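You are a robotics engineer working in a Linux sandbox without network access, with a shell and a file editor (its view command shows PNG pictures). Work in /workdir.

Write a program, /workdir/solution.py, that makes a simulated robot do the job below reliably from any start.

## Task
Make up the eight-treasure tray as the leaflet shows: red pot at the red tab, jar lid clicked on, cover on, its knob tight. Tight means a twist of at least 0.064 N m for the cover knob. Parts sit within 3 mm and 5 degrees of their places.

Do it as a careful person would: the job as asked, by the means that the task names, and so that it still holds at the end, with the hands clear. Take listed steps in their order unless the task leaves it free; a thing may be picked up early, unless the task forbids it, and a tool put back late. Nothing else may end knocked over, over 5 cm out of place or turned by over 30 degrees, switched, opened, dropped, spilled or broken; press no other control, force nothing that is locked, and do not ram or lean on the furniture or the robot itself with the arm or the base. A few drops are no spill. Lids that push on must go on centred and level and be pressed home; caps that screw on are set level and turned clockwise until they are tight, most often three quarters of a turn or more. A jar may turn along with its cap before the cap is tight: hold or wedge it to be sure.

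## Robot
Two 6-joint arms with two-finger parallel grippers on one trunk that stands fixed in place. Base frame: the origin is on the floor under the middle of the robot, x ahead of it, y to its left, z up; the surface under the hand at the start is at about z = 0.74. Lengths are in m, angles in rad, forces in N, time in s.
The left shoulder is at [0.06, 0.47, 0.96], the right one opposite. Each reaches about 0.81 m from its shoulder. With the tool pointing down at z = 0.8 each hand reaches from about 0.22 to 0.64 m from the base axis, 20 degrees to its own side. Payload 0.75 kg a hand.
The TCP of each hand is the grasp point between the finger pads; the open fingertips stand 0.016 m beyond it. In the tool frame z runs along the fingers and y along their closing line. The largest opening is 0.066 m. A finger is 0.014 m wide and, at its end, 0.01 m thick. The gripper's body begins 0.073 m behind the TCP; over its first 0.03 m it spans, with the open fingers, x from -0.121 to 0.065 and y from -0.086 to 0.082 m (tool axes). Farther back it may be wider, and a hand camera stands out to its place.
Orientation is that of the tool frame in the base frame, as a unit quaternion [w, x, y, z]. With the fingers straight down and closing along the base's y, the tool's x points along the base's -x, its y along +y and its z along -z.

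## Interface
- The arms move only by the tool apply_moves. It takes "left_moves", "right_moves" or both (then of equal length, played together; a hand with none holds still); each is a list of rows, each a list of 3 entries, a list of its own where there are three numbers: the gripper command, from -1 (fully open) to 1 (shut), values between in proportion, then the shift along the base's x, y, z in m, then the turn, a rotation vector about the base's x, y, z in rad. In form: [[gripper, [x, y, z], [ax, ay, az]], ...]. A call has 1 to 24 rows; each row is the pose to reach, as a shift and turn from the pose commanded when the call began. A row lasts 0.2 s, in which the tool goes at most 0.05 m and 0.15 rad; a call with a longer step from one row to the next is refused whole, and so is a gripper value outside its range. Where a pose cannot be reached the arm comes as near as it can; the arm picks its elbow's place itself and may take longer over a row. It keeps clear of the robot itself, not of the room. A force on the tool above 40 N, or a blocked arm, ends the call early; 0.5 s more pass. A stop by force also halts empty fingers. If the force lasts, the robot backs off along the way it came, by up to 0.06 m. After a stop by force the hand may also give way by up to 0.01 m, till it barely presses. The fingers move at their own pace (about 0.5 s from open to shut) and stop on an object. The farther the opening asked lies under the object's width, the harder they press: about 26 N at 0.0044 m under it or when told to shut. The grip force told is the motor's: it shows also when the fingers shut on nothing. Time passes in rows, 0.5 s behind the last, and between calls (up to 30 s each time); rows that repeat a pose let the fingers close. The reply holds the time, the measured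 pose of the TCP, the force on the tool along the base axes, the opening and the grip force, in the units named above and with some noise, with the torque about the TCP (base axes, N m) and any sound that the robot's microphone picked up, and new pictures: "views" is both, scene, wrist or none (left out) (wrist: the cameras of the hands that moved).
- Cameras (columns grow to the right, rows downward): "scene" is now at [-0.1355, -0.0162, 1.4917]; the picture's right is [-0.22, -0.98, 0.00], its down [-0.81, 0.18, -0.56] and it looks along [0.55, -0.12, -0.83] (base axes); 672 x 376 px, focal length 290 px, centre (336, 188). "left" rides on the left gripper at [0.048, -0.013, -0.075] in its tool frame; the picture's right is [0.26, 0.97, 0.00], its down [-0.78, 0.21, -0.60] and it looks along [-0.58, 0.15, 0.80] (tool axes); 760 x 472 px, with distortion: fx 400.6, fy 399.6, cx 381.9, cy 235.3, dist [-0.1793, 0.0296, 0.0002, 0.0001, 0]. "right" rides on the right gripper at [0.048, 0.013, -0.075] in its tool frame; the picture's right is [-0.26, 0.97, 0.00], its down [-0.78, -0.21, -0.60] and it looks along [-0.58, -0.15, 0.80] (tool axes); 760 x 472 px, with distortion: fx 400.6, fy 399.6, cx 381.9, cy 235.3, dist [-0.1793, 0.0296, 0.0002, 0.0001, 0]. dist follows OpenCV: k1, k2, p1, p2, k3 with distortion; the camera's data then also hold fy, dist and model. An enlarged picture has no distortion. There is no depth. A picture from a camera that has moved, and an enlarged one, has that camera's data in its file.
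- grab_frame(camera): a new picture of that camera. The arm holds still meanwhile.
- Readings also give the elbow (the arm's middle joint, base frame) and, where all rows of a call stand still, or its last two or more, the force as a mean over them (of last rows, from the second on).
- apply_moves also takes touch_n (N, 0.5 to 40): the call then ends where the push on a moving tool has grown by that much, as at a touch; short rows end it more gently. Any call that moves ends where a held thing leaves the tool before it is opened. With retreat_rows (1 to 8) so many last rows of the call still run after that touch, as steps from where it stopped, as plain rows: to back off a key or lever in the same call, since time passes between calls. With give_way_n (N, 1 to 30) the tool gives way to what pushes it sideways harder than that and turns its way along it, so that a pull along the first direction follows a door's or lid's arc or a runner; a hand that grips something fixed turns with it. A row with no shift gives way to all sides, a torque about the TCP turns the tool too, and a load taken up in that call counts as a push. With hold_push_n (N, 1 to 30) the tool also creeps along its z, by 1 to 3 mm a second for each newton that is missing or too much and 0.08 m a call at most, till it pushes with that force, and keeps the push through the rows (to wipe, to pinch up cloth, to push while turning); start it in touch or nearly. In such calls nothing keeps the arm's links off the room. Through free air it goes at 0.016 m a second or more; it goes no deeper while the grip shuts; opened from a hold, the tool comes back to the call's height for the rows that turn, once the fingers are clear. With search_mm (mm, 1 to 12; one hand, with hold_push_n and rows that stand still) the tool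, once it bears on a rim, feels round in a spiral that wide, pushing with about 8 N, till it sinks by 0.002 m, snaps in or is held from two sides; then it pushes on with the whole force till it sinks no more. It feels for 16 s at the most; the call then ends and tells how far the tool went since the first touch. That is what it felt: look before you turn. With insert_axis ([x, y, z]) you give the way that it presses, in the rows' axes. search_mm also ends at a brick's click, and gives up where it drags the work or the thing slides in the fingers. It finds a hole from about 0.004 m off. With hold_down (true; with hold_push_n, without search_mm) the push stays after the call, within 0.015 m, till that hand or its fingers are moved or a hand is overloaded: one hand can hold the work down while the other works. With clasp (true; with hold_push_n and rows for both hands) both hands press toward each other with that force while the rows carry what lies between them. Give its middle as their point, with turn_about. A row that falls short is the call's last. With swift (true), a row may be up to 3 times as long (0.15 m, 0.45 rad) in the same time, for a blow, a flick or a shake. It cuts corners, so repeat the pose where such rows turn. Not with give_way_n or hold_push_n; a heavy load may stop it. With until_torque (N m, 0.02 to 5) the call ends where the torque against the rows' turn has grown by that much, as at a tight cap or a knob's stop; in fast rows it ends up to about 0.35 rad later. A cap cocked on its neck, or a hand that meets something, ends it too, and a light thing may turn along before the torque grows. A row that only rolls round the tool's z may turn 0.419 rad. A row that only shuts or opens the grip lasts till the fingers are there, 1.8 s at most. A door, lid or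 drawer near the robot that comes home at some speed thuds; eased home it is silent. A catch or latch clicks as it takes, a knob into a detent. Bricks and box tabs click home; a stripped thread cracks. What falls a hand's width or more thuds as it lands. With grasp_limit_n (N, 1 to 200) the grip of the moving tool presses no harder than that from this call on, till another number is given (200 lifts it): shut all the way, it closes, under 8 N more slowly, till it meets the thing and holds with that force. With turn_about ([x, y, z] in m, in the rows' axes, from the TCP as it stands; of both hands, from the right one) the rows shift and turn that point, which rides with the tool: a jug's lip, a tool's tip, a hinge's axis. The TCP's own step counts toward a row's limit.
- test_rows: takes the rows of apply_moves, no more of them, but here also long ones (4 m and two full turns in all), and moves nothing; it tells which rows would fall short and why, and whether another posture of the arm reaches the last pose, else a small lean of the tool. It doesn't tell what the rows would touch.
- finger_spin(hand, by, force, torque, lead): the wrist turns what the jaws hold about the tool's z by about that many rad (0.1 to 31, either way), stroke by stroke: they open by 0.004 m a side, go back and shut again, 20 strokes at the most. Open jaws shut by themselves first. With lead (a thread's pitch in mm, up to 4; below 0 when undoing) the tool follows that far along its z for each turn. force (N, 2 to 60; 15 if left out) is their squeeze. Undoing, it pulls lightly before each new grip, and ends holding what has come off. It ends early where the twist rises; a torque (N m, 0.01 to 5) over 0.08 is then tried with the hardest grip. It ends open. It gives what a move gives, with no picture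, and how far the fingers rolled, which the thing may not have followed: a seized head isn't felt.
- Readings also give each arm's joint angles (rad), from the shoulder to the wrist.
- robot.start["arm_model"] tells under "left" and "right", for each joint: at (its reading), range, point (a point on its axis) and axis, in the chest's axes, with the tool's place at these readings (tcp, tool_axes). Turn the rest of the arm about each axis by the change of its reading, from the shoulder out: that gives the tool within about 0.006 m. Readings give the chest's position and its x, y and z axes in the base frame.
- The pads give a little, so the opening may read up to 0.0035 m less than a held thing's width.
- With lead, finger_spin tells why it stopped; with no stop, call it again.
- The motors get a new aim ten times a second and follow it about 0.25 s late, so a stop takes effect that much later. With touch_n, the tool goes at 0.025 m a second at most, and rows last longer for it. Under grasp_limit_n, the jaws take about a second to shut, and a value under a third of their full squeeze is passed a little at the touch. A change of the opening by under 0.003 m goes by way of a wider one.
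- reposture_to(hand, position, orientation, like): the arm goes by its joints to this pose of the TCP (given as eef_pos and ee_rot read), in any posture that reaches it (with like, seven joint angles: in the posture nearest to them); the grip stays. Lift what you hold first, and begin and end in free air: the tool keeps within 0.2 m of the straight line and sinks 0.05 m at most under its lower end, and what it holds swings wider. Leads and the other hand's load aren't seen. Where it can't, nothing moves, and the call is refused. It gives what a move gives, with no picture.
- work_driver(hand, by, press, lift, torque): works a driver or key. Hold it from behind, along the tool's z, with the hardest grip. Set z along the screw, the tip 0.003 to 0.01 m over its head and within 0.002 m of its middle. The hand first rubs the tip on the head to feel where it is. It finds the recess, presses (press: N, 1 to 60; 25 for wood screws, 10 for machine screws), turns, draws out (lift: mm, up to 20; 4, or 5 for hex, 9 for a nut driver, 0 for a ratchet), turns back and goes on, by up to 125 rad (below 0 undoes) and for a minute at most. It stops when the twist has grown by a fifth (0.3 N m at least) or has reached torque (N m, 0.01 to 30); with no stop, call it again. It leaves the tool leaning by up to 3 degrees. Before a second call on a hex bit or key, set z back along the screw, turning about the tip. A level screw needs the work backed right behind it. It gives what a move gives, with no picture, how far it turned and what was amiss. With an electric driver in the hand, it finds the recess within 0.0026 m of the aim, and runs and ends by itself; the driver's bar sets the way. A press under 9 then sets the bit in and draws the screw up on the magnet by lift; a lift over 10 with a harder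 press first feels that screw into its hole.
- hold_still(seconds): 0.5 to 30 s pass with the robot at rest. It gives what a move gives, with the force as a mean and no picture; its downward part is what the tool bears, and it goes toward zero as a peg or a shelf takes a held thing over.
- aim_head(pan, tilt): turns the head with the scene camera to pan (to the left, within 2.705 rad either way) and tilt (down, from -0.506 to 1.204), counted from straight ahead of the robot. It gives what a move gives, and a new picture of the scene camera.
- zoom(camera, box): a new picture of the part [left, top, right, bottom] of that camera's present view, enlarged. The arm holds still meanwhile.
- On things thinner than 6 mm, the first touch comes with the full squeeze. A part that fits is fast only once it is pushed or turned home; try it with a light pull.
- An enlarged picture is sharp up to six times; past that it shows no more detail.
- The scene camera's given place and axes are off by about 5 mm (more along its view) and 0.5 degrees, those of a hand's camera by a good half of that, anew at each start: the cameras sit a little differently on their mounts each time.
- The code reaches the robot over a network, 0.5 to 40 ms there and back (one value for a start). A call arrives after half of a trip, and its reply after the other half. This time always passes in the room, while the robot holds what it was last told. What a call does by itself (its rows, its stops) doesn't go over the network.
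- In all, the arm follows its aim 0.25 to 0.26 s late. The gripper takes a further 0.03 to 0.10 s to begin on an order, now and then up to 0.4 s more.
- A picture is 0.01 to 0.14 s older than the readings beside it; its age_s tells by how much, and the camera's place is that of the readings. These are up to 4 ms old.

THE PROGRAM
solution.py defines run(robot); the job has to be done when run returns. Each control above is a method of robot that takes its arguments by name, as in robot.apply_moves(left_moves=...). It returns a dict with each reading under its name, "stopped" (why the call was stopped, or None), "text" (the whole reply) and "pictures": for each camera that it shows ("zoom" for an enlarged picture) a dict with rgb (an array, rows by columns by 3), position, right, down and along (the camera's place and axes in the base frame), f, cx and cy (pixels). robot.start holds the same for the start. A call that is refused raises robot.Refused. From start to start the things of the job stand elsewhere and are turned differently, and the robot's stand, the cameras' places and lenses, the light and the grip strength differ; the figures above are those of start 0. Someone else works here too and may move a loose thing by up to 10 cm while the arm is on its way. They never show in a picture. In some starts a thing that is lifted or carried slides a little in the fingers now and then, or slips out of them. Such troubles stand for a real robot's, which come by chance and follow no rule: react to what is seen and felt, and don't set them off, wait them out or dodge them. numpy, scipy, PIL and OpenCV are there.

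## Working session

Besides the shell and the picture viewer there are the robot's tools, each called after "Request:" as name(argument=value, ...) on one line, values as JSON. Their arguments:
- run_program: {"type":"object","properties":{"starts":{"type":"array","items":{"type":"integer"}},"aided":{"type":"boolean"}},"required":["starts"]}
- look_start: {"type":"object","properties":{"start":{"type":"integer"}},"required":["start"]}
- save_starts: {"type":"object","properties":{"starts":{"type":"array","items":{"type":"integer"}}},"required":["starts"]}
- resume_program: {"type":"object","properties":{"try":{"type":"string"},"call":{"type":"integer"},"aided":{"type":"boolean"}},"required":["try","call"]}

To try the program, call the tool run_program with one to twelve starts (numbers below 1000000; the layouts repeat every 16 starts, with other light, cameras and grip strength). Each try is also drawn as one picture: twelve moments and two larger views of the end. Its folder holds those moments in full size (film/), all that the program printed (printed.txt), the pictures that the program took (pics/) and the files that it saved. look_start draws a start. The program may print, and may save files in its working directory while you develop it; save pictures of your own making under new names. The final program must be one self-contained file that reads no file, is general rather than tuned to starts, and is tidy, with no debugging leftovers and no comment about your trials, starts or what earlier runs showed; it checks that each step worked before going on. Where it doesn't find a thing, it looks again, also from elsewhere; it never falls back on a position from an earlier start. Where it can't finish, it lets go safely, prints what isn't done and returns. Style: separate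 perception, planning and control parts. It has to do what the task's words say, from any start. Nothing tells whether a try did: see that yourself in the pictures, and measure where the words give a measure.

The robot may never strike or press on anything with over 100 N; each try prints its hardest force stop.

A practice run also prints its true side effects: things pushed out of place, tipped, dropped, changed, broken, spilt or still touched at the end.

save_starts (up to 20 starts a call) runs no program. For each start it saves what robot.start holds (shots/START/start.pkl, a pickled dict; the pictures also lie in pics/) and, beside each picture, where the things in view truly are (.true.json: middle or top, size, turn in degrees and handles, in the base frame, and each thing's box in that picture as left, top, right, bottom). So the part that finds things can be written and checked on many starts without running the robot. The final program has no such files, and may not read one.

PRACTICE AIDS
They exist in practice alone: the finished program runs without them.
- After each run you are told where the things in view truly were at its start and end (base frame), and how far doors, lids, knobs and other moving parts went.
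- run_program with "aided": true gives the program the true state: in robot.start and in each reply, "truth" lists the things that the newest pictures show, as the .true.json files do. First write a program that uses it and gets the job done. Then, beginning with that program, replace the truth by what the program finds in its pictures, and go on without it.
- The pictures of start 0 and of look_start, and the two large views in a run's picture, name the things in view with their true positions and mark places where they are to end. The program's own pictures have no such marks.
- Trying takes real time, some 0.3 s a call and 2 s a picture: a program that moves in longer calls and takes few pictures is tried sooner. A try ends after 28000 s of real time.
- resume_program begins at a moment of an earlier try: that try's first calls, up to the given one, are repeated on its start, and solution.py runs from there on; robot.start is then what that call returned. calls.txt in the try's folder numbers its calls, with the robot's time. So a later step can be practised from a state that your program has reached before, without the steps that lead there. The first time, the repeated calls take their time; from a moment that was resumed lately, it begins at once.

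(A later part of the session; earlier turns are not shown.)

```bash
cd /workdir && cat src/24_search.py src/26_calibration.py src/28_eyes.py
```

```text
# ======================================================================================================
# Perception: finding things, and what else stands on the table
# ======================================================================================================

WORK_AREA = np.array([[0.15, -0.7], [0.9, 0.7]])
LEAFLET_SLOPE = np.tan(60 * DEG)


def table_grid(cell):
    xs, ys = (np.arange(low, high, cell) for low, high in WORK_AREA.T)
    return np.stack(np.meshgrid(xs, ys, [TABLE_Z], indexing="ij"), axis=-1)[:, :, 0]


def blots(view, thing, alike):
    """The places where a view has a patch of the thing's colour and size, beside the things alike; each with its score."""
    paint, width, height = thing.blot
    cell = max(0.003, width / 25)
    grid = table_grid(cell)
    pixels = view.project(grid + height * UP)
    shown = view.holds(pixels)
    match = sampled(view.paint_map(paint) * ~covered(view, alike), pixels) * shown
    if paint != "black":
        match *= ramp(sampled(view.hsv[..., 2], pixels), 0.0, 0.7)
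    score = cv2.GaussianBlur(match, (0, 0), width / cell / 4) - cv2.GaussianBlur(match, (0, 0), width / cell / 1.5)
    peaks = (score == cv2.dilate(score, np.ones((9, 9)))) & (score > 0.06) & shown
    return zip(score[peaks], grid[peaks])


def upright_ways(thing):
    return [rot_z(yaw) for yaw in np.arange(0, thing.period or 0.1, min(15 * DEG, thing.period / 6) or 1)]


def fallen_ways(thing):
    """Rotations in which a thing may have come to rest after a fall: level, leaning on something, on a side or on its head."""
    leans = [rot_of(lean * DEG * axis) for lean, count in ((12, 6), (30, 10)) for axis in ring(1, 0, count)]
    overturned = [rest[:3, :3] for rest in thing.lying] + [rot_y(np.pi)] * bool(thing.lying)
    return ([lean @ way for lean in [np.eye(3), *leans] for way in upright_ways(thing)]
            + [rot_z(yaw * DEG) @ way for way in overturned for yaw in range(0, 360, 15)])


def level_under(view, pixel, others):
    """The height of what a fallen thing lies on, if it shows at a pixel."""
    levels = [other.pose[2, 3] + other.deck for other in others]
    return max([TABLE_Z] + [level for other, level in zip(others, levels)
                            if cv2.pointPolygonTest(footprint(other), view.on_level(pixel, level + 0.012)[:2], True) > -0.005])


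def fitted_near(view, thing, place, others, fallen):
    """Tries the thing's model, turned every way, near a place. Gives the best pose and the share of its edges found."""
    reach = (0.004 + 0.2 * thing.blot[1]) * view.focal[0] / length(place - view.eye)
    step = max(2.0, reach / 7)
    shifts = np.mgrid[-reach:reach + 0.1:step, -reach:reach + 0.1:step].reshape(2, -1).T
    blot, sight = thing.blot[2] * UP, unit(place - view.eye)
    pixel = view.project(place + blot)
    doubt = free_doubt(0.008, 8 * DEG) + doubt_along(0.02 * sight) if fallen else SOUGHT + doubt_along(0.01 * sight)
    level, trials = level_under(view, pixel, others) if fallen else TABLE_Z, []
    for way in fallen_ways(thing) if fallen else upright_ways(thing):
        height = level - ((thing.shape.hull.corners - blot) @ way[2]).min()
        body = Body(pose_of(view.on_level(pixel, height) - way @ blot, way), thing.shape, doubt)
        sighting = Sighting(view, body, [] if fallen else others)
        if len(sighting.edges) >= 15:
            trials.append((sighting.contrast(shifts, 1.5 + step / 2).max() / len(sighting.edges), body))
    best = (None, 0.0)
    for contrast, body in sorted(trials, key=lambda trial: -trial[0])[:16 if fallen else 5 if thing.period > np.pi else 1]:
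        if contrast > 0.05:
            fit = Fit([view], [body], others, fixed_cameras=True).slide([(view, [body])], reach)
            found, share = fit.refine((12, 7, 4, 3) if fallen else (7, 4, 3)).support(body)
            whole = np.mean(view.holds(view.project(carry(body.pose, thing.shape.hull.corners))))
            if found >= 15 and share * np.sqrt(whole) > best[1]:
                best = (come_to_rest(view, body, level), share * np.sqrt(whole))
    return best


def come_to_rest(view, body, level):
    """The pose of a body that one view has fitted, moved along the line of sight so that it lies between the table and
    a level."""
    place, lowest = body.pose[:3, 3], carry(body.pose, body.shape.hull.corners)[:, 2].min()
    if level == TABLE_Z and tilt_of(body.pose) < 4 * DEG:
        return standing(view.on_level(view.project(place), TABLE_Z), yaw_of(body.pose))
    return pose_of(view.on_level(view.project(place), place[2] - lowest + np.clip(lowest, TABLE_Z, level + 0.02 * (level > TABLE_Z))),
                   body.pose[:3, :3])


def locate(thing, views, others, near=None, fallen=False):
    """Where the thing stands on the table according to the views, if given not far from a place; or None. If it may have
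    fallen, it is also looked for on top of other things, leaning and on its side."""
    taken = [] if fallen else [footprint(other) for other in others]
    alike = [other for other in others if fallen and not other.placed and other.blot[0] in LIKE_PAINTS.get(thing.blot[0], ())]
    leads = [(score, place, view) for view in views for score, place in blots(view, thing, alike)
             if (near is None or length((place - near)[:2]) < 0.15)
             and all(cv2.pointPolygonTest(outline, place[:2], False) < 0 for outline in taken)]
    best, best_share = None, 0.5
    for _, place, view in sorted(leads, key=lambda lead: -lead[0])[:6 if fallen else 30]:
        pose, share = fitted_near(view, thing, place, others, fallen)
        if share > best_share:
            best, best_share = pose, share
        if best_share > (0.9 if fallen else 0.8):
            break
    return best, best_share


def footprint(thing):
    return cv2.convexHull(thing.corners()[:, :2].astype(np.float32))


def tab_turn(tray, views, others):
    """The turn that brings the tray's x to its red tab, or None if no tab shows."""
    scores = np.zeros(8)
    for view in views:
        red = view.paint_map("red").copy()
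        for other in others:
            red *= 1 - view.silhouette(other.pose, other.shape.solids, 1)
        pixels = view.project([carry(turned(tray.pose, k * np.pi / 4), TRAY_TAB) for k in range(8)])
        scores = np.maximum(scores, (sampled(red, pixels) * view.holds(pixels)).mean(axis=1))
    return scores.argmax() * np.pi / 4 if scores.max() > 0.2 else None


def covered(view, things):
    return np.any([view.silhouette(thing.pose, [thing.shape.hull], 4) for thing in things], axis=0)


def closed(mask, size):
    return cv2.morphologyEx(mask.astype(np.uint8), cv2.MORPH_CLOSE, np.ones((size, size)))


def foreign_heights(views, things, cell):
    """How tall anything that is not part of the job can be at each place of the table: as tall as the upright above
    that place stays on dark or coloured parts of the pictures."""
    grid, rises = table_grid(cell), np.arange(0, 0.151, 0.005)
    foreign, bare = np.zeros((2, len(rises), *grid.shape[:2]), bool)
    for view in views:
        marked = closed(((view.hsv[..., 1] > 0.25) | (view.hsv[..., 2] < 0.6)) & ~covered(view, things), 13)
        for k, rise in enumerate(rises):
            pixels = view.project(grid + rise * UP)
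            shown = view.holds(pixels)
            hit = sampled(marked, pixels) > 0
            foreign[k] |= shown & hit
            bare[k] |= shown & ~hit
    standing_part = np.logical_and.accumulate(foreign | ~bare & (rises > 0)[:, None, None], axis=0)
    heights = np.max((standing_part & foreign) * rises[:, None, None], axis=0)
    heights[grid[..., 0] < min(thing.corners()[:, 0].min() for thing in things)] = 0
    heights = cv2.morphologyEx(heights.astype(np.float32), cv2.MORPH_OPEN, np.ones((2, 2)))
    board = leaflet_heights(views, things, grid)
    return np.where(board > 0, board, heights).astype(np.float32)


def leaflet_heights(views, things, grid):
    """The heights of the leaflet: a wide, printed board that leans back behind the things."""
    printed = np.zeros(grid.shape[:2], np.uint8)
    for view in views:
        known, pixels = covered(view, things), view.project(grid)
        crisp = cv2.morphologyEx(view.image, cv2.MORPH_GRADIENT, np.ones((3, 3))).max(axis=2) > 0.07
        printed |= view.holds(pixels) & (sampled(closed(crisp & ~known, 55) * ~known, pixels) > 0)
    labels = cv2.connectedComponents(cv2.morphologyEx(printed, cv2.MORPH_OPEN, np.ones((21, 21))))[1]
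    middle = np.mean([thing.pose[:3, 3] for thing in things], axis=0)
    behind = labels[(grid[..., 0] > middle[0]) & (np.abs(grid[..., 1] - middle[1]) < 0.15) & (labels > 0)]
    if not len(behind):
        return np.zeros(grid.shape[:2])
    board = labels == np.bincount(behind).argmax()
    foot = np.percentile(grid[board.argmax(axis=0), 0, 0][board.any(axis=0)], 20)
    across = (board & (grid[..., 0] < foot + 0.04)).any(axis=0)
    return across * (grid[..., 0] >= foot) * np.clip((grid[..., 0] - foot) * LEAFLET_SLOPE, 0.013, 0.26)


class Calibration:
    """How an arm's true tool pose differs from what its joints read; a Kalman filter learns it from the hand camera.

    The state holds lasting joint offsets, a twist of the whole arm about its shoulder, joint offsets that change with
    the posture, and a twist at the tool that holds only close to the last look.
    """

    SPREAD = np.r_[0.015, 0.025, 0.03, 0.04, 0.05, 0.05, [0.006] * 3, [0.006] * 3,
                   0.002, 0.004, 0.005, 0.008, 0.008, 0.008, [0.0008] * 3, [0.003] * 3]
    FADING = np.repeat([0.0, 0.0, 1.0, 4.0], 6)  # for each rad that the joints move

    def __init__(self, chain):
        self.chain, self.last_joints = chain, np.zeros(6)
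        self.state, self.covariance = np.zeros(24), np.diag(self.SPREAD ** 2)

    def parts(self):
        lasting, whole, changing, local = self.state.reshape(4, 6)
        return twisted(np.eye(4), whole, self.chain.shoulder), lasting + changing, twisted(np.eye(4), local, np.zeros(3))

    def true_pose(self, joints):
        whole, offsets, local = self.parts()
        return whole @ self.chain.pose(joints + offsets) @ local

    def joints_for(self, poses):
        whole, offsets, local = self.parts()
        return self.chain.solve(inverse(whole) @ poses @ inverse(local)) - offsets

    def effects(self, joints):
        """How the tool twists with each entry of the state."""
        pose, jacobian, whole = self.true_pose(joints), self.chain.jacobian(joints + self.parts()[1]), np.eye(6)
        whole[:3, 3:] = np.cross(np.eye(3), pose[:3, 3] - self.chain.shoulder).T
        return np.hstack([jacobian, whole, jacobian, block_diag(pose[:3, :3], pose[:3, :3])])

    def doubt_at(self, joints):
        """Moves the filter on to a posture, and gives the covariance of the tool's pose there."""
        kept = np.exp(-self.FADING * (0.02 + length(joints - self.last_joints)))
        self.covariance = self.covariance * np.outer(kept, kept) + np.diag((1 - kept ** 2) * self.SPREAD ** 2)
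        self.last_joints, effects = joints, self.effects(joints)
        return effects @ self.covariance @ effects.T

    def learn(self, seen_pose, seen_doubt):
        """Takes in the tool's pose as a fit has found it, starting from the last doubt given."""
        effects = self.effects(self.last_joints)
        doubt = effects @ self.covariance @ effects.T
        gain = self.covariance @ effects.T @ np.linalg.inv(doubt)
        for _ in range(2):
            self.state += gain @ twist_between(self.true_pose(self.last_joints), seen_pose)
        self.covariance -= gain @ (doubt - seen_doubt) @ gain.T


# ======================================================================================================
# Perception: looking with the head and with the hands
# ======================================================================================================

def camera_pose(picture):
    axes = np.array([picture["right"], picture["down"], picture["along"]]).T
    return pose_of(picture["position"], Rotation.from_matrix(axes).as_matrix())


class Eyes:
    """Keeps the poses of the kit's things, and the arms' calibration, in line with what the cameras show."""

    FOREIGN_CELL = 0.004

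    def __init__(self, link, kit):
        self.link, self.kit = link, kit
        self.head = self.head_picture = self.hand_view = None
        self.whites = collections.defaultdict(list)
        self.foreign = np.zeros(table_grid(self.FOREIGN_CELL).shape[:2], np.float32)

    def aim_head(self, pan, tilt):
        self.head_picture = self.link.call("aim_head", pan=pan, tilt=tilt)["pictures"]["scene"]
        pose = camera_pose(self.head_picture)
        self.head = Body(pose, doubt=free_doubt(0.006, 0.01) + doubt_along(0.012 * pose[:3, 2]))

    def close_up(self, middle, reach_x, reach_y):
        """An enlarged view from the head of a part of the table."""
        whole = View(self.head_picture, self.head)
        pixels = np.clip(whole.project(box((-reach_x, reach_x), (-reach_y, reach_y), (0.02,)) + [*middle[:2], TABLE_Z]), 0, whole.size)
        corners = [*np.floor(pixels.min(axis=0)), *np.ceil(pixels.max(axis=0))]
        picture = self.link.call("zoom", camera="scene", box=[int(corner) for corner in corners])["pictures"]["zoom"]
        return View(picture, self.head)

    def survey(self):
        """With the arms out of the way, looks over the whole table and finds whatever is not where it was."""
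        kit = self.kit
        views = [self.close_up((x, y), 0.18, 0.33) for x in (0.36, 0.64) for y in (0.29, -0.29)]
        unconfirmed = self.unconfirmed(views)
        self.find([thing for thing in kit.things if thing.pose is None or thing in unconfirmed], views)
        if kit.found():
            self.fit_from_head(views)
            self.foreign = foreign_heights(views, kit.found(), self.FOREIGN_CELL)

    def glance(self, middle, load=None):
        """Checks from the head on what stands round a place. Gives the things that it finds elsewhere than they were."""
        view, moved = self.close_up(middle, 0.2, 0.28), []
        for thing in self.unconfirmed([view]):
            pose = None if thing is load else self.locate(thing, [view], near=thing.pose[:3, 3])[0]
            if pose is not None and length((pose - thing.pose)[:3, 3]) > 0.008:
                self.kit.put(thing, pose)
                moved.append(thing)
        return moved

    def find(self, things, views):
        """Looks for things anew: first as they stand on the table, then as they may lie after a fall."""
        kit, shares = self.kit, {}
        for thing in things:
            if not kit.contents(thing):
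                thing.pose = None
        for thing in things:
            pose, shares[thing] = self.locate(thing, views)
            if pose is not None:
                kit.put(thing, pose)
        for thing in things:
            if thing is not kit.tray and shares[thing] < 0.8:
                pose, share = self.locate(thing, views, fallen=True)
                if share > shares[thing] + 0.1:
                    thing.pose = pose

    def locate(self, thing, views, **options):
        if self.kit.contents(thing):
            return self.trace_tray()
        others = [other for other in self.kit.found() if other is not thing]
        pose, share = locate(thing, views, others, **options)
        if thing is self.kit.tray and pose is not None:
            turn = tab_turn(Body(pose), views, others)
            pose = None if turn is None else turned(pose, turn)
        return pose, share

    def trace_tray(self):
        """Looks for the tray, with all that is in it, round the place where it was."""
        tray, best = self.kit.tray, (None, 0.5)
        view, group = self.close_up(tray.pose[:3, 3], 0.25, 0.25), self.doubt([tray, *self.kit.contents(tray)], ())
        tray.doubt = level_doubt(0.1, 10 * DEG)
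        for turn in np.array([0, 8, -8, 16, -16]) * DEG:
            fit = Fit([view], group, ignored=self.kit.mirroring(), fixed_cameras=True)
            fit.start_from(np.outer([body is tray for body in fit.free], [0, 0, 0, 0, 0, turn]))
            fit.slide([(view, group)], 0.12 * view.focal[0] / length(tray.pose[:3, 3] - view.eye), step=3.0).refine((12, 7, 4, 3))
            best = max(best, (tray.pose, fit.support(*group)[1]), key=lambda trial: trial[1])
            fit.undo()
        return best

    def unconfirmed(self, views):
        """The things outside the tray, or the tray itself, that should show in views from the head and do not."""
        if not self.kit.found():
            return []
        fit = self.fit_from_head(views)
        things = [group[0] for group in self.groups(fit.sought) if fit.expected(*group) >= 25 and fit.support(*group)[1] < 0.5]
        head = self.head.pose
        fit.undo()
        self.head.pose = head
        return things

    def fit_from_head(self, views):
        things = self.doubt(self.kit.found(), [thing for thing in self.kit.found() if not thing.placed])
        fit = Fit(views, things, ignored=self.kit.mirroring())
        return fit.slide([(view, group) for view in views for group in self.groups(things)], 8).refine((5, 3))

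    def doubt(self, things, doubtful):
        for thing in things:
            thing.carrier, thing.pivot = self.kit.tray if thing.placed else None, None
            if thing in doubtful:
                thing.doubt = UNSETTLED if thing.placed else self.askew_doubt(thing) if thing.askew else SOUGHT
            else:
                thing.doubt = SEATED if thing.placed else RESTING
        return things

    def askew_doubt(self, thing):
        """The head cannot tell well how far away a fallen thing lies."""
        return ASKEW + doubt_along(0.012 * unit(thing.pose[:3, 3] - self.head.pose[:3, 3]))

    @staticmethod
    def groups(things):
        """The things, with those together that move together."""
        return [[thing for thing in things if leader in (thing, thing.carrier)] for leader in things if leader.carrier not in things]

    def picture_from(self, arm):
        """A picture from a hand's camera. Its exposure follows the scene late, so a glaring one is taken again."""
        for _ in range(4):
            picture = self.link.call("grab_frame", camera=arm.side)["pictures"][arm.side]
            if np.mean(picture["rgb"].min(axis=2) >= 250) < 0.06:
                break
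        self.whites[arm].append(white_of(picture["rgb"]))
        return picture

    def view_from(self, arm, picture, camera=None):
        """The colour of the light in a hand's view is that of all its pictures."""
        return View(picture, camera, np.median(self.whites[arm], axis=0))

    def find_mount(self, arm, pictures):
        """How the camera sits on a hand, according to the open fingertips, and how well they show. They are dark in all
        pictures, whereas anything behind them is light in some."""
        lightest = dict(pictures[0], rgb=np.max([picture["rgb"] for picture in pictures], axis=0))
        view = self.view_from(arm, lightest, Body(arm.mount, doubt=free_doubt(0.003, 0.004)))
        fingers = Body(np.eye(4), finger_shape(round(arm.gap, 4)))
        fit = Fit([view], [fingers]).slide([(view, [fingers])], 40).refine((15, 9, 5, 3))
        return view.camera.pose, fit.support(fingers)[1]

    def look(self, arm, *doubtful, with_head=False):
        """Takes a picture with a hand's camera and, if wanted, one of the doubtful thing with the head; that thing may
        have moved a little. Gives the things that should show and do not."""
        view = self.hand_view = self.view_from(arm, self.picture_from(arm))
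        tool, things, fingers = arm.tool, self.doubt(self.kit.found(), doubtful), finger_shape(round(arm.gap, 3)).solids
        view.camera = Body(tool @ arm.mount, None, arm.calibration.doubt_at(arm.joints), tool[:3, 3])
        view.blind, views = view.silhouette(tool, fingers, 7), [view]
        if with_head:
            views.append(self.close_up((doubtful[0].carrier or doubtful[0]).pose[:3, 3] + [0.03, 0, 0], 0.17, 0.17))
            views[1].blind = views[1].silhouette(tool, fingers + HAND_SOLIDS, 5)
        if arm.load:
            arm.load.pose, arm.load.carrier = self.find_load(arm, views), view.camera
            arm.load.doubt, arm.load.pivot = held_doubt(tool), carry(tool, PAD)
        amiss = self.fit_from_hand(views, things, doubtful)
        arm.calibration.learn(view.camera.pose @ inverse(arm.mount), view.camera.covariance)
        if arm.load and arm.load not in amiss:
            arm.hold = inverse(arm.tool) @ arm.load.pose
        return amiss

    @staticmethod
    def find_load(arm, views):
        """The pose of what a hand holds, which may have slid down or swivelled between the fingers."""
        tool, best = arm.tool, (0.3, arm.tool @ arm.hold)
        for swivel, sink in itertools.product(np.array([0, 12, -12, 25, -25]) * DEG, np.arange(5) * 0.005):
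            pose = twisted(tool @ arm.hold, np.r_[-sink * UP, swivel * tool[:3, 1]], carry(tool, PAD))
            load = Body(pose, arm.load.shape, held_doubt(tool), carry(tool, PAD))
            share = Fit(views[:1], [load], fixed_cameras=True).refine((12, 7, 4, 3)).support(load)[1]
            if share > best[0] + 0.05:
                best = share, load.pose
            if best[0] > 0.7:
                break
        return best[1]

    def fit_from_hand(self, views, things, doubtful):
        """Fits the things to the hand's view as they are expected and, if that leaves anything unexplained, after a wider
        search; then to all views together. Gives the things that stay unexplained."""
        spread = np.sqrt(np.diag(views[0].camera.doubt))
        reach = min(110, 3 * views[0].focal[0] * (spread[:3].max() / 0.2 + spread[3:].max()))
        ignored, trials = [thing for thing in self.kit.mirroring() if thing not in doubtful], []
        for wide in (False, True):
            fit = Fit(views, things, ignored=ignored)
            if wide:
                self.search_widely(fit, reach, doubtful)
            fit.refine((9, 5, 3))
            shares = {group[0]: fit.support(*group)[1] for group in self.groups(things) + [[thing] for thing in doubtful if thing.placed]
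                      if fit.expected(*group) >= 25}
            trials.append((fit.support(*things)[0], fit.twists, shares))
            fit.undo()
            if reach < 40 and min(shares.values(), default=1) > 0.7:
                break
        _, twists, shares = max(trials, key=lambda trial: trial[0])
        amiss = [thing for thing, share in shares.items() if share < 0.35]
        self.fit = Fit(views, things, ignored=ignored + amiss).start_from(twists).refine((4, 3))
        return amiss

    def search_widely(self, fit, reach, doubtful):
        view, groups = fit.views[0], self.groups(fit.sought)
        while reach > 20:
            fit.slide([(view, [thing for thing in fit.sought if thing.carrier is not view.camera])], reach)
            reach /= 2.2
        fit.slide([(view, group) for group in groups], 12)
        fit.slide([(view, group) for group in groups if group[0] in doubtful or group[0].carrier is view.camera],
                  60 if any(thing.askew for thing in doubtful) else 30)
```

```bash
cd /workdir && cat src/30_planner.py
```

```text
# ======================================================================================================
# Planning: grips, routes and paths
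# ======================================================================================================

class Site:
    """The heights, over the table, of what stands on it: the given things and anything foreign."""

    CELL = 0.002

    def __init__(self, things, foreign, margin=0.003):
        heights = np.zeros(table_grid(self.CELL).shape[:2], np.float32)
        solids = [carry(thing.pose, solid.corners) for thing in things for solid in thing.shape.solids + thing.shape.glass]
        for corners in sorted(solids, key=lambda corners: corners[:, 2].max()):
            self.draw(heights, corners, corners[:, 2].max() - TABLE_Z)
        foreign = cv2.resize(foreign, heights.shape[::-1], interpolation=cv2.INTER_NEAREST)
        self.taken = (heights > 0) | (foreign > 0.012)
        self.tight, self.roomy, self.foreign = self.grown(heights, margin), self.grown(heights, 0.012), self.grown(foreign, 0.01)

    @classmethod
    def draw(cls, image, corners, value):
        cells = np.round((corners[:, :2] - WORK_AREA[0]) / cls.CELL)[:, ::-1].astype(np.int32)
        cv2.fillConvexPoly(image, cv2.convexHull(cells), float(value))

    def grown(self, heights, margin):
        size = 2 * round(margin / self.CELL) + 1
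        return cv2.dilate(np.where(heights > 0, heights + margin, -0.002), cv2.getStructuringElement(cv2.MORPH_ELLIPSE, (size, size)))

    def cells(self, x, y):
        return tuple(np.clip(((values - low) / self.CELL + 0.5).astype(int), 0, size - 1)
                     for values, low, size in zip((x, y), WORK_AREA[0], self.taken.shape))

    def depths(self, poses, points):
        """For each pose, how deep the points reach into the things (with a tight and a roomy margin) and into
        anything foreign (below 0 they are clear), and how many of them are in anything foreign."""
        rows = []
        for part in np.array_split(poses, 1 + len(poses) // 2000):
            x, y, z = np.moveaxis(part[:, :3] @ np.c_[points, np.ones(len(points))].T, 1, 0)
            cells = self.cells(x, y)
            depths = [heights[cells] + TABLE_Z - z for heights in (self.tight, self.roomy, self.foreign)]
            rows.append([*(depth.max(axis=1) for depth in depths), ramp(depths[2], 0, 0.012).sum(axis=1)])
        return np.hstack(rows)


class Leg:
    """One pick and place: the arm, the tool's pose in the thing's frame and the width that it grips. The thing goes to
    `spot` on the table or, without one, to its place in the tray, turned by `turn`."""

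    def __init__(self, thing, arm, grip, width, spot=None, turn=0.0):
        self.thing, self.arm, self.grip, self.width, self.spot, self.turn = thing, arm, grip, width, spot, turn
        self.gap = thing.handle.gap_for(width)

    def hover(self, tool, more=0.0):
        """A pose, drawn back from a tool pose at the thing, in which the fingertips are well over the thing."""
        return backed(tool, self.thing.corners()[:, 2].max() - carry(tool, PAD)[2] + 0.013 + more)


class Planner:
    """Chooses arms, grips and paths. A grip has an azimuth, and a lean about the line along which the fingers close;
    leaning outward lengthens the reach."""

    AZIMUTHS, LEANS = np.arange(24) * 15 * DEG, np.arange(-20, 56, 5) * DEG
    SPOT_COST = 2.5

    def __init__(self, kit, arms, eyes):
        self.kit, self.arms, self.eyes = kit, arms, eyes
        self.bench = np.zeros(table_grid(Site.CELL).shape[:2], np.uint8)
        self.troubles = []

    def mark_bench(self):
        """Things may be put down on the part of the table where they stand now."""
        Site.draw(self.bench, np.vstack([thing.corners() for thing in self.kit.found()]), 1)
        self.bench = cv2.dilate(self.bench, np.ones((17, 41)))

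    def give_up(self, spot):
        Site.draw(self.bench, ring(0.04, 0, 12) + spot[:3, 3], 0)

    def site_without(self, thing, **options):
        return Site([other for other in self.kit.found() if other is not thing], self.eyes.foreign, **options)

    def grips(self, handle):
        """The tool's poses in the thing's frame, by azimuth and lean, and the width at each azimuth (nan: no grip)."""
        def grip(azimuth, lean):
            rotation = rot_z(azimuth) @ rot_y(-lean) @ DOWN
            return pose_of(handle.place + (0.004 * np.cos(lean) + 0.005 * abs(np.sin(lean))) * UP - rotation @ PAD, rotation)

        widths = np.full(len(self.AZIMUTHS), np.nan)
        widths[::len(widths) // len(handle.widths)] = handle.widths
        return np.array([[grip(azimuth, lean) for lean in self.LEANS] for azimuth in self.AZIMUTHS]), widths

    @staticmethod
    def strain(arm, tools, spare=0.0):
        """How awkward tool poses, and those a little above them, are for an arm; infinite where it can't take them with
        some leeway to spare."""
        cost = 0.6 * (np.arccos(np.clip(-tools[..., 2, 2], -1, 1)) / (45 * DEG)) ** 2
        for height in (0.0, 0.04):
            joints = arm.calibration.joints_for(raised(tools, height))
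            cost = cost + (0.5 * ramp(joints[..., 1], 1.03, 1.19) ** 2 + 0.5 * ramp(joints[..., 2], 0.9, 0.53) ** 2
                           + 0.5 * ramp(joints[..., 4], 0.7, 0.35) ** 2 + 0.25 * joints[..., 3] ** 2 + 0.02 * joints[..., 5] ** 2)
            cost = np.where(arm.chain.leeway(joints) < spare, np.inf, cost)
        return cost

    def costs(self, arm, tools, gap, site, allowed=True, spare=0.0):
        """The strain of tool poses, with more for coming near anything and for being like poses that brought trouble."""
        costs = np.where(allowed, self.strain(arm, tools, spare), np.inf)
        possible = np.isfinite(costs)
        if possible.any():
            tight, roomy, _, intruding = site.depths(tools[possible], hand_points(round(gap, 3)))
            costs[possible] += np.where(tight > 0, np.inf, ramp(roomy, 0, 0.012) + 1.5 * np.sqrt(intruding))
        for pose in self.troubles:
            turn, shift = (np.linalg.norm(part, axis=(-2, -1)) for part in np.split(tools - pose, [3], axis=-1))
            costs += 0.6 * ramp(turn, 0.9, 0.3) * (shift < 0.12)
        return costs

    def route(self, thing, place, kept_free=None):
        """The first leg of the easiest way of a thing to a place: straight there, or to a spot where it can be gripped
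        anew, by either hand. With `kept_free`, the corners of an area, it goes to a spot outside that area."""
        site, (grips, widths), gap = self.site_without(thing), self.grips(thing.handle), thing.handle.widest_gap
        turns = np.arange(0, 2 * np.pi - 0.01, thing.period or self.AZIMUTHS[1])
        goals, allowed = np.array([turned(place, turn) for turn in turns]), np.isfinite(widths)[:, None]
        fetch = np.array([self.costs(arm, thing.pose @ grips, gap, site, allowed) for arm in self.arms])
        deliver = np.array([self.costs(arm, goals[:, None, None] @ grips, gap, site, allowed) for arm in self.arms])
        options = []
        if kept_free is None:
            swing = np.abs(wrapped(turns + yaw_of(place) - yaw_of(thing.pose)))
            totals = fetch[:, None] + deliver + 0.05 * swing[:, None, None]
            options = [(cost, Leg(thing, self.arms[k], grips[a, n], widths[a], turn=turns[t]), goals[t])
                       for cost, (k, t, a, n) in cheapest(totals, 40)]
            options = [next((option for option in options if self.can_carry(*option[1:])), (np.inf, None, None))]
        if not options or options[0][0] > self.SPOT_COST + 0.5:
            options += self.detours(thing, site, fetch, deliver.min(axis=1), kept_free)
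        for _, leg, goal in sorted(options, key=lambda option: option[0]):
            if leg and self.can_carry(leg, goal):
                return leg
        raise Trouble(f"no way found to bring the {thing.name} to its place")

    def detours(self, thing, site, fetch, deliver, kept_free):
        """Ways by a spot on the table, as (cost, first leg, spot)."""
        handle, (grips, widths) = thing.handle, self.grips(thing.handle)
        places, room = self.spots(thing, thing.upright, site, kept_free)
        if not len(places):
            return []
        tools = np.array([standing(place, 0) @ thing.upright for place in places])[:, None, None] @ grips
        stay = np.array([self.costs(arm, tools, handle.widest_gap + 0.004, site, spare=0.025) for arm in self.arms])
        options = []
        for y, yaw in enumerate(self.AZIMUTHS):
            there = np.roll(stay, -y, axis=2)
            onward = (there + deliver[:, None]).min(axis=(0, 2, 3)) + room[:, y] + self.SPOT_COST
            for cost, (k, s, a, n) in cheapest(there + fetch[:, None] + onward[:, None, None], 4):
                spot = standing(places[s], yaw) @ thing.upright
                options.append((cost, Leg(thing, self.arms[k], grips[a, n], widths[a], spot), spot))
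        return options

    def righting(self, thing):
        """The leg that sets a fallen thing upright on a free spot or, failing that, lays it down so that this can be done."""
        site, leans = self.site_without(thing), [pose_of(rotation=rot_y(lean * DEG)) for lean in range(0, 360, 10)]
        widths = np.repeat([width for width, _ in thing.pinches], len(leans))
        grips = np.array([frame @ lean @ pose_of(-PAD) for _, frame in thing.pinches for lean in leans])
        fetch = self.pinch_costs(thing, thing.pose[None], grips, widths, self.site_without(thing, margin=0.001))
        finish, options = None, []
        for rest in [thing.upright, *thing.lying]:
            spots, room = self.resting_poses(thing, rest, site)
            stay = self.pinch_costs(thing, spots, grips, widths, site) + room[:, None]
            if finish is None:
                finish, onward = stay.min(axis=1, keepdims=True, initial=np.inf), 0
            else:
                onward = self.SPOT_COST + (stay + finish).min(axis=(0, 2))[:, None]
            options += [(cost, Leg(thing, self.arms[k], grips[g], widths[g], spots[s]))
                        for cost, (k, s, g) in cheapest(fetch + stay + onward, 1)]
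            if options and options[0][0] < 2 * self.SPOT_COST:
                break
        if not options:
            raise Trouble(f"no way found to pick up the {thing.name}")
        return min(options, key=lambda option: option[0])[1]

    def pinch_costs(self, thing, poses, grips, widths, site):
        """By arm, pose and grip: the cost of gripping a thing in poses that differ only in their place and azimuth."""
        costs = np.full((len(self.arms), len(poses), len(grips)), np.inf)
        for width in set(widths) if len(poses) else ():
            gap, slopes = thing.handle.gap_for(width), poses[0, 2, :3] @ grips[:, :3, :3]
            chosen = [g for g in np.flatnonzero((widths == width) & (slopes[:, 2] < -0.3) & (np.abs(slopes[:, 1]) < 0.65))
                      if self.gets_round(thing, poses[0], grips[g], gap)]
            for k, arm in enumerate(self.arms):
                costs[k][:, chosen] = self.costs(arm, poses[:, None] @ grips[chosen], gap, site) + 3 * slopes[chosen, 1] ** 2
        return costs

    @staticmethod
    def gets_round(thing, pose, grip, gap):
        """Whether the open hand can come down to a grip without touching the thing."""
        starts, ends = (carry(tool, hand_points(round(gap, 3))) for tool in (grip, inverse(pose) @ backed(pose @ grip, 0.08)))
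        return not any(solid.cuts(starts, ends, 0.002).any() for solid in thing.shape.solids + thing.shape.glass)

    def refuge(self, arm):
        """The leg that ends with an arm's load on a free spot near by."""
        thing, grip, site = arm.load, inverse(arm.hold), self.site_without(arm.load)
        for rest in [thing.upright, *thing.lying]:
            spots, room = self.resting_poses(thing, rest, site)
            costs = self.costs(arm, spots @ grip, thing.handle.gap_for(arm.gap), site) + room
            for _, index in cheapest(costs + 2 * np.linalg.norm(spots[:, :2, 3] - arm.tool[:2, 3], axis=1), 1):
                return Leg(thing, arm, grip, arm.gap, spots[index])
        raise Trouble(f"no free spot for the {thing.name}")

    def resting_poses(self, thing, rest, site):
        """Some free poses of a thing that rests on the table in a given way, and the cost of the room that it has in each."""
        places, room = self.spots(thing, rest, site)
        free = np.argwhere(np.isfinite(room))
        free = free[np.random.default_rng(0).permutation(len(free))[:1500]]
        return np.array([standing(places[s], self.AZIMUTHS[y]) @ rest for s, y in free]).reshape(-1, 4, 4), room[tuple(free.T)]

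    def spots(self, thing, rest, site, kept_free=None):
        """New, free places for a thing that rests in a given way, and the cost of the room that it has there in each azimuth."""
        free = ((self.bench > 0) & ~site.taken).astype(np.uint8)
        if kept_free is not None:
            Site.draw(free, kept_free, 0)
        distance = cv2.distanceTransform(free, cv2.DIST_L2, 5) * Site.CELL
        base = spread_over(carry(rest, thing.shape.hull.corners))[:, :2]
        wanted = np.zeros_like(free, bool)
        wanted[::14, ::14] = True
        wanted[::2, ::2] |= (distance == cv2.dilate(distance, np.ones((5, 5))))[::2, ::2]
        wanted &= np.linalg.norm((table_grid(Site.CELL) - carry(thing.pose, thing.handle.place))[..., :2], axis=-1) > 0.008
        places = table_grid(Site.CELL)[wanted & (distance > 0.5 * np.linalg.norm(base, axis=1).max())][:, :2]
        turned_base = np.array([base @ rot_z(yaw)[:2, :2].T for yaw in self.AZIMUTHS])
        room = distance[site.cells(*np.moveaxis(places[:, None, None] + turned_base, -1, 0))].min(axis=2)
        usable = room.max(axis=1, initial=0) > 0.006
        return places[usable], np.where(room > 0.006, 1.5 * ramp(room, 0.02, 0.006), np.inf)[usable]

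    def can_carry(self, leg, goal):
        ends = leg.arm.calibration.joints_for(raised(np.array([leg.thing.pose, goal]) @ leg.grip, 0.05))
        return self.level_path(leg.arm, *ends)[1] < 15 * DEG

    @staticmethod
    def level_path(arm, start, end):
        """Joint angles from one posture to another that keep a load as level as the wrist allows, and the most that the
        load tips on the way."""
        plain = np.linspace(start, end, 25)
        poses = np.array([arm.chain.pose(joints) for joints in plain])
        up = unit(np.linspace(poses[0, 2, :3], poses[-1, 2, :3], len(poses)))
        tips = np.cross(np.einsum("nij,nj->ni", poses[:, :3, :3], up), UP)
        for share in (1.0, 0.7, 0.4):
            path = arm.chain.solve(np.array([twisted(pose, np.r_[0, 0, 0, share * tip], pose[:3, 3] - Chain.HAND * pose[:3, 2])
                                             for pose, tip in zip(poses, tips)]))
            path[:, :3] = plain[:, :3]
            if path[:, 4].min() > 0.3 and np.abs(np.diff(path, axis=0)).max() < 0.4 and np.abs(path).max() < 3.05:
                return path, (1 - share) * np.linalg.norm(tips, axis=1).max()
        return plain, np.linalg.norm(tips, axis=1).max()

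    def path(self, arm, goal):
        """Runs of joint angles by which the tool goes up as far as needed, over everything on the way, and down to a pose."""
        site, start, points = self.site_without(arm.load), arm.tool, self.bulk(arm)
        level = max(min(start[2, 3], goal[2, 3]), *(self.over_everything(pose, points) for pose in (start, goal)))
        for _ in range(12):
            rise, fall = (arm.chain.within_reach(arm.calibration.joints_for(np.array(
                [raised(pose, share * max(0, level - pose[2, 3])) for share in np.linspace(0, 1, 6)]))) for pose in (start, goal))
            across = self.level_path(arm, rise[-1], fall[-1])[0] if arm.load else np.linspace(rise[-1], fall[-1], 25)
            depth = site.depths(np.array([arm.calibration.true_pose(joints) for joints in across]), points)[1:3].max()
            if depth < 0 or level > TABLE_Z + 0.25:
                break
            level += depth + 0.006
        return [run for run in (rise, across, fall[::-1]) if np.abs(run[0] - run[-1]).max() > 0.005]

    @staticmethod
    def over_everything(tool, points):
        """The tool's height at which the points clear any loose thing, wherever it may have been put."""
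        return TABLE_Z + COVER_STUD + 0.008 - (points @ tool[2, :3]).min()

    @staticmethod
    def bulk(arm):
        """Points spread over the hand and its load, in the tool frame."""
        points = hand_points(round(max(arm.gap, arm.wanted_gap), 2))
        if arm.load is None:
            return points
        corners = arm.load.shape.hull.corners
        return np.vstack([points, carry(arm.hold, np.vstack([spread_over(corners), corners]))])

    def viewpoint(self, arm, tool):
        """A free pose, drawn back from a tool pose, from which the hand's camera sees what is to be gripped there."""
        view = tool @ pose_of([0.015, 0, -0.065])
        points = self.bulk(arm)
        return raised(view, max(0.0, self.site_without(None).depths(view[None], points)[1, 0], self.over_everything(view, points) - view[2, 3]))

    def tray_shift(self, shifted_so_far):
        """A shift of the tray that brings all its free places within easy reach and keeps it close to where it stood, and the
        things in its way."""
        kit, filled, tools, options = self.kit, [self.kit.tray], [], []
        loose = [thing for thing in kit.found() if thing is not kit.tray and not thing.placed]
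        for thing in kit.sequence:
            (grips, widths), place = self.grips(thing.handle), kit.place_of(thing)
            poses = place @ grips[np.isfinite(widths)].reshape(-1, 4, 4)
            tight, roomy = Site(filled, 0 * self.eyes.foreign).depths(poses, hand_points(round(thing.handle.widest_gap, 3)))[:2]
            filled.append(Body(place, thing.shape))
            if not thing.placed:
                tools.append((poses[tight < 0], ramp(roomy[tight < 0], 0, 0.012)))
        for shift in box(*[0.006 * np.arange(-10, 11)] * 2, (0,)):
            away = length(shifted_so_far + shift)
            if not shift.any() or away < 0.061 and not self.hemmed_in(shift):
                worst = max(min((self.strain(arm, shifted(poses, shift)) + near).min() for arm in self.arms) for poses, near in tools)
                outline = cv2.convexHull(self.swept(shift)[:, :2].astype(np.float32))
                in_way = [thing for thing in loose if shift.any() and cv2.intersectConvexConvex(outline, footprint(thing))[0] > 0]
                options.append((min(worst, 20) + 0.5 * shift.any() + 15 * length(shift) + 0.8 * len(in_way) + 3 * (away > 0.044), shift, in_way))
        return min(options, key=lambda option: option[0])[1:]

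    def hemmed_in(self, shift):
        """Whether the tray would end on something that is not part of the job."""
        places = carry(shifted(self.kit.tray.pose, shift), ring(0.12, 0))[:, :2]
        cells = np.clip((places - WORK_AREA[0]) / Eyes.FOREIGN_CELL, 0, np.array(self.eyes.foreign.shape) - 1).astype(int)
        return self.eyes.foreign[tuple(cells.T)].max() > 0.012

    def swept(self, shift):
        """Corners of the area that the tray and its tab take up while they are shifted."""
        corners = carry(self.kit.tray.pose, np.vstack([octagon(0.1215, 0), box((0.137,), (-0.02, 0.02), (0,))]))
        return np.vstack([corners, corners + shift])

    def drag(self, shift):
        """The leg that shifts the tray, gripped by one of the walls across the way."""
        tray, site, options = self.kit.tray, self.site_without(self.kit.tray), []
        grips, widths = self.grips(tray.handle)
        for wall in np.arange(8) * np.pi / 4:
            poses = pose_of(rotation=rot_z(wall)) @ grips[np.isfinite(widths)]
            slant = length(np.cross(turned(tray.pose, wall)[:3, 1], unit(shift)))
            for arm in self.arms:
                costs = sum(self.costs(arm, shifted(tray.pose, way) @ poses, tray.handle.widest_gap, site) for way in (0 * shift, shift))
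                options += [(cost + 2 * slant, Leg(tray, arm, poses[index], widths[0], shifted(tray.pose, shift)))
                            for cost, index in cheapest(costs, 1)]
        if not options:
            raise Trouble("no wall of the tray is within reach")
        return min(options, key=lambda option: option[0])[1]

    def press(self, thing):
        """The leg that brings the nearly shut fingertips onto the middle of a thing's top."""
        grips = self.grips(Handle((0, 0, thing.height), [0.0] * 24, 0.006))[0]
        costs = np.array([self.costs(arm, thing.pose @ grips, 0.012, self.site_without(thing)) for arm in self.arms])
        for _, (k, a, n) in cheapest(costs, 1):
            return Leg(thing, self.arms[k], grips[a, n], 0.0)
        raise Trouble(f"the {thing.name} is out of reach")

    def strokes(self, knob):
        """The leg by which the knob on its stud is gripped for a stroke, and how far the hand can turn it from there."""
        (grips, widths), site, options = self.grips(knob.handle), self.site_without(knob), []
        for arm in self.arms:
            costs = self.costs(arm, knob.pose @ grips, knob.handle.widest_gap, site)
            for count in range(2, 11):
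                worst = np.max([np.roll(costs, k, axis=0) for k in range(count + 1)], axis=0)
                options += [(cost + 2.5 / count, Leg(knob, arm, grips[index], widths[0]), self.AZIMUTHS[count])
                            for cost, index in cheapest(worst, 1)]
        if not options:
            raise Trouble(f"the {knob.name} is out of reach")
        return min(options, key=lambda option: option[0])[1:]


def cheapest(costs, count):
    """The lowest finite entries of an array, as (cost, index)."""
    flat = costs.ravel()
    finite = np.flatnonzero(np.isfinite(flat))
    return [(flat[k], np.unravel_index(k, costs.shape)) for k in finite[np.argsort(flat[finite])[:count]]]
```

```bash
cd /workdir && cat src/40_arm.py src/60_job.py
```

```text
# ======================================================================================================
# Control: the link to the robot, and its arms
# ======================================================================================================

class Link:
    """The robot and its newest readings."""

    def __init__(self, robot):
        self.robot, self.readings, self.sounds = robot, dict(robot.start), []

    def call(self, control, **arguments):
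        try:
            reply = getattr(self.robot, control)(**arguments)
        except self.robot.Refused as refusal:
            raise Trouble(f"the robot refused {control}: {refusal}") from refusal
        self.readings.update(reply)
        self.sounds += [line[len("heard:"):].strip() for line in reply["text"].splitlines() if line.startswith("heard:")]
        return reply


class Arm:
    """One arm. Its soft joints sag and stick, so each command leads the joint angles that are wanted.

    `tool` is the true pose of the tool, `aim` the pose last commanded, `load` the thing in the hand and `hold` that
    thing's pose in the tool frame.
    """

    STIFFNESS = np.array([43.0, 265, 227, 18, 37, 10])  # N m / rad
    BREAKAWAY = np.array([0.001, 0.0015, 0.002, 0.002, 0.002, 0.002])  # a shorter way gets only a part of the lead

    def __init__(self, link, side):
        self.link, self.side, self.sign = link, side, 1 if side == "left" else -1
        self.chain = Chain(side, link.readings)
        self.calibration = Calibration(self.chain)
        self.aim = self.chain.pose(self.joints)
        self.mount = inverse(self.aim) @ camera_pose(link.readings["pictures"][side])
        self.rest = self.chain.solve(pose_of([0.3, 0.56 * self.sign, 1.03], rot_z(0.36 * self.sign) @ DOWN))
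        self.wanted_gap, self.bias = WIDEST_GAP, np.zeros(6)
        self.load = self.hold = None

    def reading(self, name):
        return self.link.readings[f"{self.side}_{name}"]

    @property
    def joints(self):
        """The joint angles, with the digits that their readings lack taken from the position of the tool."""
        joints = self.chain.from_reading(self.reading("joint angles"))
        jacobian = self.chain.jacobian(joints)[:3]
        miss = self.reading("eef_pos") - self.chain.pose(joints)[:3, 3]
        return joints + jacobian.T @ np.linalg.solve(jacobian @ jacobian.T + 0.02 * np.eye(3), miss)

    @property
    def tool(self):
        return self.calibration.true_pose(self.joints)

    @property
    def gap(self):
        return max(0.0, self.reading("finger_gap"))

    @property
    def holding(self):
        return self.load is not None and self.gap > 0.002

    def lead(self, joints, senses, force):
        """How far the command must lie beyond the joints for them to get there, moving in these senses."""
        points, axes, pose = self.chain.links(joints)
        outreach = length((points[3] - points[0])[:2]) - 0.45
        levers = axes @ np.cross(pose[:3, 2], -UP)
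        sag = np.array([0, -0.0193 - 0.045 * outreach, -0.0082, -0.019 * levers[3], -0.0095 * levers[4], 0])
        friction = np.array([0.0053, 0.0127 + 0.02 * outreach, 0.0088, 0.0024, 0.0036, 0.0056])
        return sag + senses * friction + np.cross(axes, pose[:3, 3] - points) @ force / self.STIFFNESS

    def command(self, poses, **options):
        """Sends poses as rows, adding rows where a step would be too long."""
        rows, grip = [self.aim], float(np.clip(1 - 2 * self.wanted_gap / WIDEST_GAP, -1, 1))
        for pose in poses:
            start, step = rows[-1], twist_between(rows[-1], pose)
            count = int(max(length(step[:3]) / 0.048, length(step[3:]) / 0.145)) + 1
            rows += [twisted(start, step * (k + 1) / count, start[:3, 3]) for k in range(count)]
        for first in range(1, len(rows), 24):
            twists = [twist_between(self.aim, pose) for pose in rows[first:first + 24]]
            moves = {f"{self.side}_moves": [[grip, twist[:3].tolist(), twist[3:].tolist()] for twist in twists]}
            reply = self.link.call("apply_moves", views="none", **moves, **options)
            self.aim = rows[first:first + 24][-1]
            if reply["stopped"]:
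                self.aim = self.chain.pose(self.joints + self.lead(self.joints, 0, np.zeros(3)))
                raise Trouble(f"the {self.side} arm was stopped: {reply['stopped']}")

    def follow(self, path, speed, force=np.zeros(3), free=True):
        """Moves along a path of joint angles, easing in and out. In free air it learns from what is left of the way."""
        path = np.vstack([self.joints, self.chain.within_reach(path)])
        places = np.array([self.chain.pose(joints)[:3, 3] for joints in path])
        steps = np.maximum(np.linalg.norm(np.diff(places, axis=0), axis=1), 0.25 * np.abs(np.diff(path, axis=0)).max(axis=1))
        way = np.r_[0, np.cumsum(steps + 1e-9)]
        count = int(way[-1] / (0.2 * speed)) + 2
        shares = np.linspace(0, 1, count + 1)[1:]
        marks = way[-1] * (shares - 0.1 * np.sin(2 * np.pi * shares))
        previous, senses, poses = path[0], np.zeros(6), []
        for joints in np.stack([np.interp(marks, way, angles) for angles in path.T], axis=1):
            previous, senses = joints, np.clip(senses + (joints - previous) / self.BREAKAWAY, -1, 1)
            pose = self.chain.pose(joints + self.lead(joints, senses, force))
            poses.append(twisted(pose, self.bias, pose[:3, 3]))
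        self.command(poses)
        if free:
            left = self.chain.jacobian(path[-1]) @ ((path[-1] - self.joints) * (np.abs(senses) > 0.99))
            self.bias += 0.4 * left / max(1.0, length(left[:3]) / 0.008, length(left[3:]) / 0.03)

    def go(self, pose, speed=0.04, **options):
        """Moves the tool straight to a true pose."""
        start, step = self.tool, twist_between(self.tool, pose)
        line = np.array([twisted(start, share * step, start[:3, 3]) for share in np.linspace(0, 1, 9)[1:]])
        self.follow(self.calibration.joints_for(line), speed, **options)

    def miss(self, pose):
        """How far the tool is from a pose, sideways; height and turn count less."""
        step = twist_between(self.tool, pose)
        return length(step * [1, 1, 0.4, 0.04, 0.04, 0.04])

    def settle(self, pose, tolerance=0.001, tries=4):
        for _ in range(tries):
            if self.miss(pose) < tolerance:
                break
            self.go(pose)

    def swing_to(self, joints):
        """Goes to a posture by the robot's own planning, after which the commanded pose is known."""
        pose = self.chain.pose(joints)
        x, y, z, w = Rotation.from_matrix(pose[:3, :3]).as_quat()
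        self.link.call("reposture_to", hand=self.side, position=pose[:3, 3].tolist(), orientation=[w, x, y, z],
                       like=self.chain.as_reading(joints).tolist())
        self.aim, self.bias = pose, np.zeros(6)

    def twist(self):
        """The clockwise twist that the wrist bears, its own friction included, as a mean over some readings."""
        torques = [self.link.call("hold_still", seconds=0.5)[f"{self.side}_torque"] for _ in range(5)]
        return -np.mean(torques, axis=0) @ self.tool[:3, 2]

    def set_gap(self, gap, **options):
        self.wanted_gap = gap
        self.command([self.aim] * 2, **options)


# ======================================================================================================
# The job
# ======================================================================================================

Step = collections.namedtuple("Step", "words done action")


class Job:
    """Works through the leaflet's steps. After a trouble it clears the hands, looks over the table afresh and goes on
    with the first step that is not done."""

    MOST_TRIES = 10

    def __init__(self, robot):
        self.link, self.kit = Link(robot), Kit()
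        self.arms = [Arm(self.link, side) for side in ("left", "right")]
        self.eyes = Eyes(self.link, self.kit)
        self.planner = Planner(self.kit, self.arms, self.eyes)
        self.hands = Hands(self.kit, self.arms, self.eyes, self.planner)
        self.tray_shifted, self.tray_settled = np.zeros(3), None
        self.ready = self.knob_tight = False

    def tray_in_reach(self):
        """Whether the tray still stands where it was found to be within reach, or has no wall left to be shifted by."""
        if all(pot.placed for pot in self.kit.pots):
            return True
        return self.tray_settled is not None and length(self.kit.tray.pose[:3, 3] - self.tray_settled) < 0.02

    def steps(self):
        kit = self.kit
        yield Step("look over the table", self.ready, self.get_ready)
        yield Step("find the tray", kit.tray.pose is not None, functools.partial(self.search, kit.tray))
        for thing in kit.found():
            yield Step(f"set the {thing.name} upright", not thing.askew, functools.partial(self.set_upright, thing))
        yield Step("bring the tray within reach", kit.tray.pose is not None and self.tray_in_reach(), self.shift_tray)
        for thing in kit.sequence:
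            yield Step(f"find the {thing.name}", thing.pose is not None, functools.partial(self.search, thing))
            yield Step(f"put the {thing.name} in its place", thing.placed, functools.partial(self.bring, thing))
            if thing is kit.lid:
                yield Step("click the jar lid on", "snap" in self.link.sounds, self.click_lid)
        yield Step("tighten the cover knob", self.knob_tight, self.tighten_knob)
        yield Step("take the hands away", self.hands.working is None, self.hands.park)

    def steps_left(self):
        return [step for step in self.steps() if not step.done]

    def work(self):
        tries = collections.Counter()
        while self.steps_left():
            step = self.steps_left()[0]
            tries[step.words] += 1
            if tries[step.words] > self.MOST_TRIES:
                break
            try:
                step.action()
            except Changed as news:
                print(f"Planning anew: {news}.")
                if any(arm.load for arm in self.arms):
                    self.recover()
            except Trouble as trouble:
                print(f"Could not {step.words}: {trouble}.")
                self.recover()

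    def recover(self):
        for attempt in range(6):
            try:
                if attempt >= 3:
                    self.hands.unload()
                self.hands.get_clear()
                if self.ready:
                    self.eyes.survey()
                return
            except Trouble as trouble:
                print(f"Could not clear the hands: {trouble}.")

    def get_ready(self):
        """Takes the arms out of the head's view, finds the things, and lets each arm learn where it is."""
        for arm in self.arms:
            arm.swing_to(arm.rest)
        for arm in self.arms:
            self.hands.learn_mount(arm)
        self.eyes.aim_head(0, 0.9)
        self.eyes.survey()
        if not self.kit.found():
            raise Trouble("nothing of the job is to be seen")
        self.planner.mark_bench()
        middle = np.mean([thing.pose[1, 3] for thing in self.kit.found()])
        for arm in self.arms:
            self.hands.look_over(arm, 0.36, middle / 2 + 0.16 * arm.sign)
        self.ready = True

    def search(self, thing):
        """Looks for a thing again with the head, and then with each hand from several places."""
        self.hands.park()
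        self.eyes.survey()
        for arm, x, y in itertools.product(self.arms, (0.3, 0.42), (0.08, 0.24, 0.4)):
            if thing.pose is None:
                self.hands.look_over(arm, x, y * arm.sign)
                self.eyes.find([thing], [self.eyes.hand_view])
        if thing.pose is None:
            raise Trouble("it is nowhere to be seen")

    def set_upright(self, thing):
        self.hands.move_to_spot(self.planner.righting(thing))

    def shift_tray(self):
        """Shifts the tray a little where that makes its places easier to reach; what is in its way is moved first."""
        tray = self.kit.tray
        shift, in_way = self.planner.tray_shift(self.tray_shifted)
        for thing in in_way:
            self.hands.move_to_spot(self.planner.route(thing, shifted(self.kit.place_of(thing), shift), self.planner.swept(shift)))
        if shift.any():
            self.hands.drag_tray(self.planner.drag(shift))
        self.tray_shifted, self.tray_settled = self.tray_shifted + shift, tray.pose[:3, 3]

    def bring(self, thing):
        """Brings a thing to its place, or to a spot from which it can be brought there."""
        leg = self.planner.route(thing, self.kit.place_of(thing))
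        if leg.spot is None:
            self.hands.move_into_tray(leg)
        else:
            self.hands.move_to_spot(leg)

    def click_lid(self):
        self.hands.press_lid(self.planner.press(self.kit.lid))

    def tighten_knob(self):
        self.hands.screw_on(*self.planner.strokes(self.kit.knob))
        self.knob_tight = True


def run(robot):
    job = Job(robot)
    job.work()
    if job.steps_left():
        job.recover()
        print("Not done: " + "; ".join(step.words for step in job.steps_left()) + ".")
    else:
        print("The tray is made up and its knob is tight.")
```

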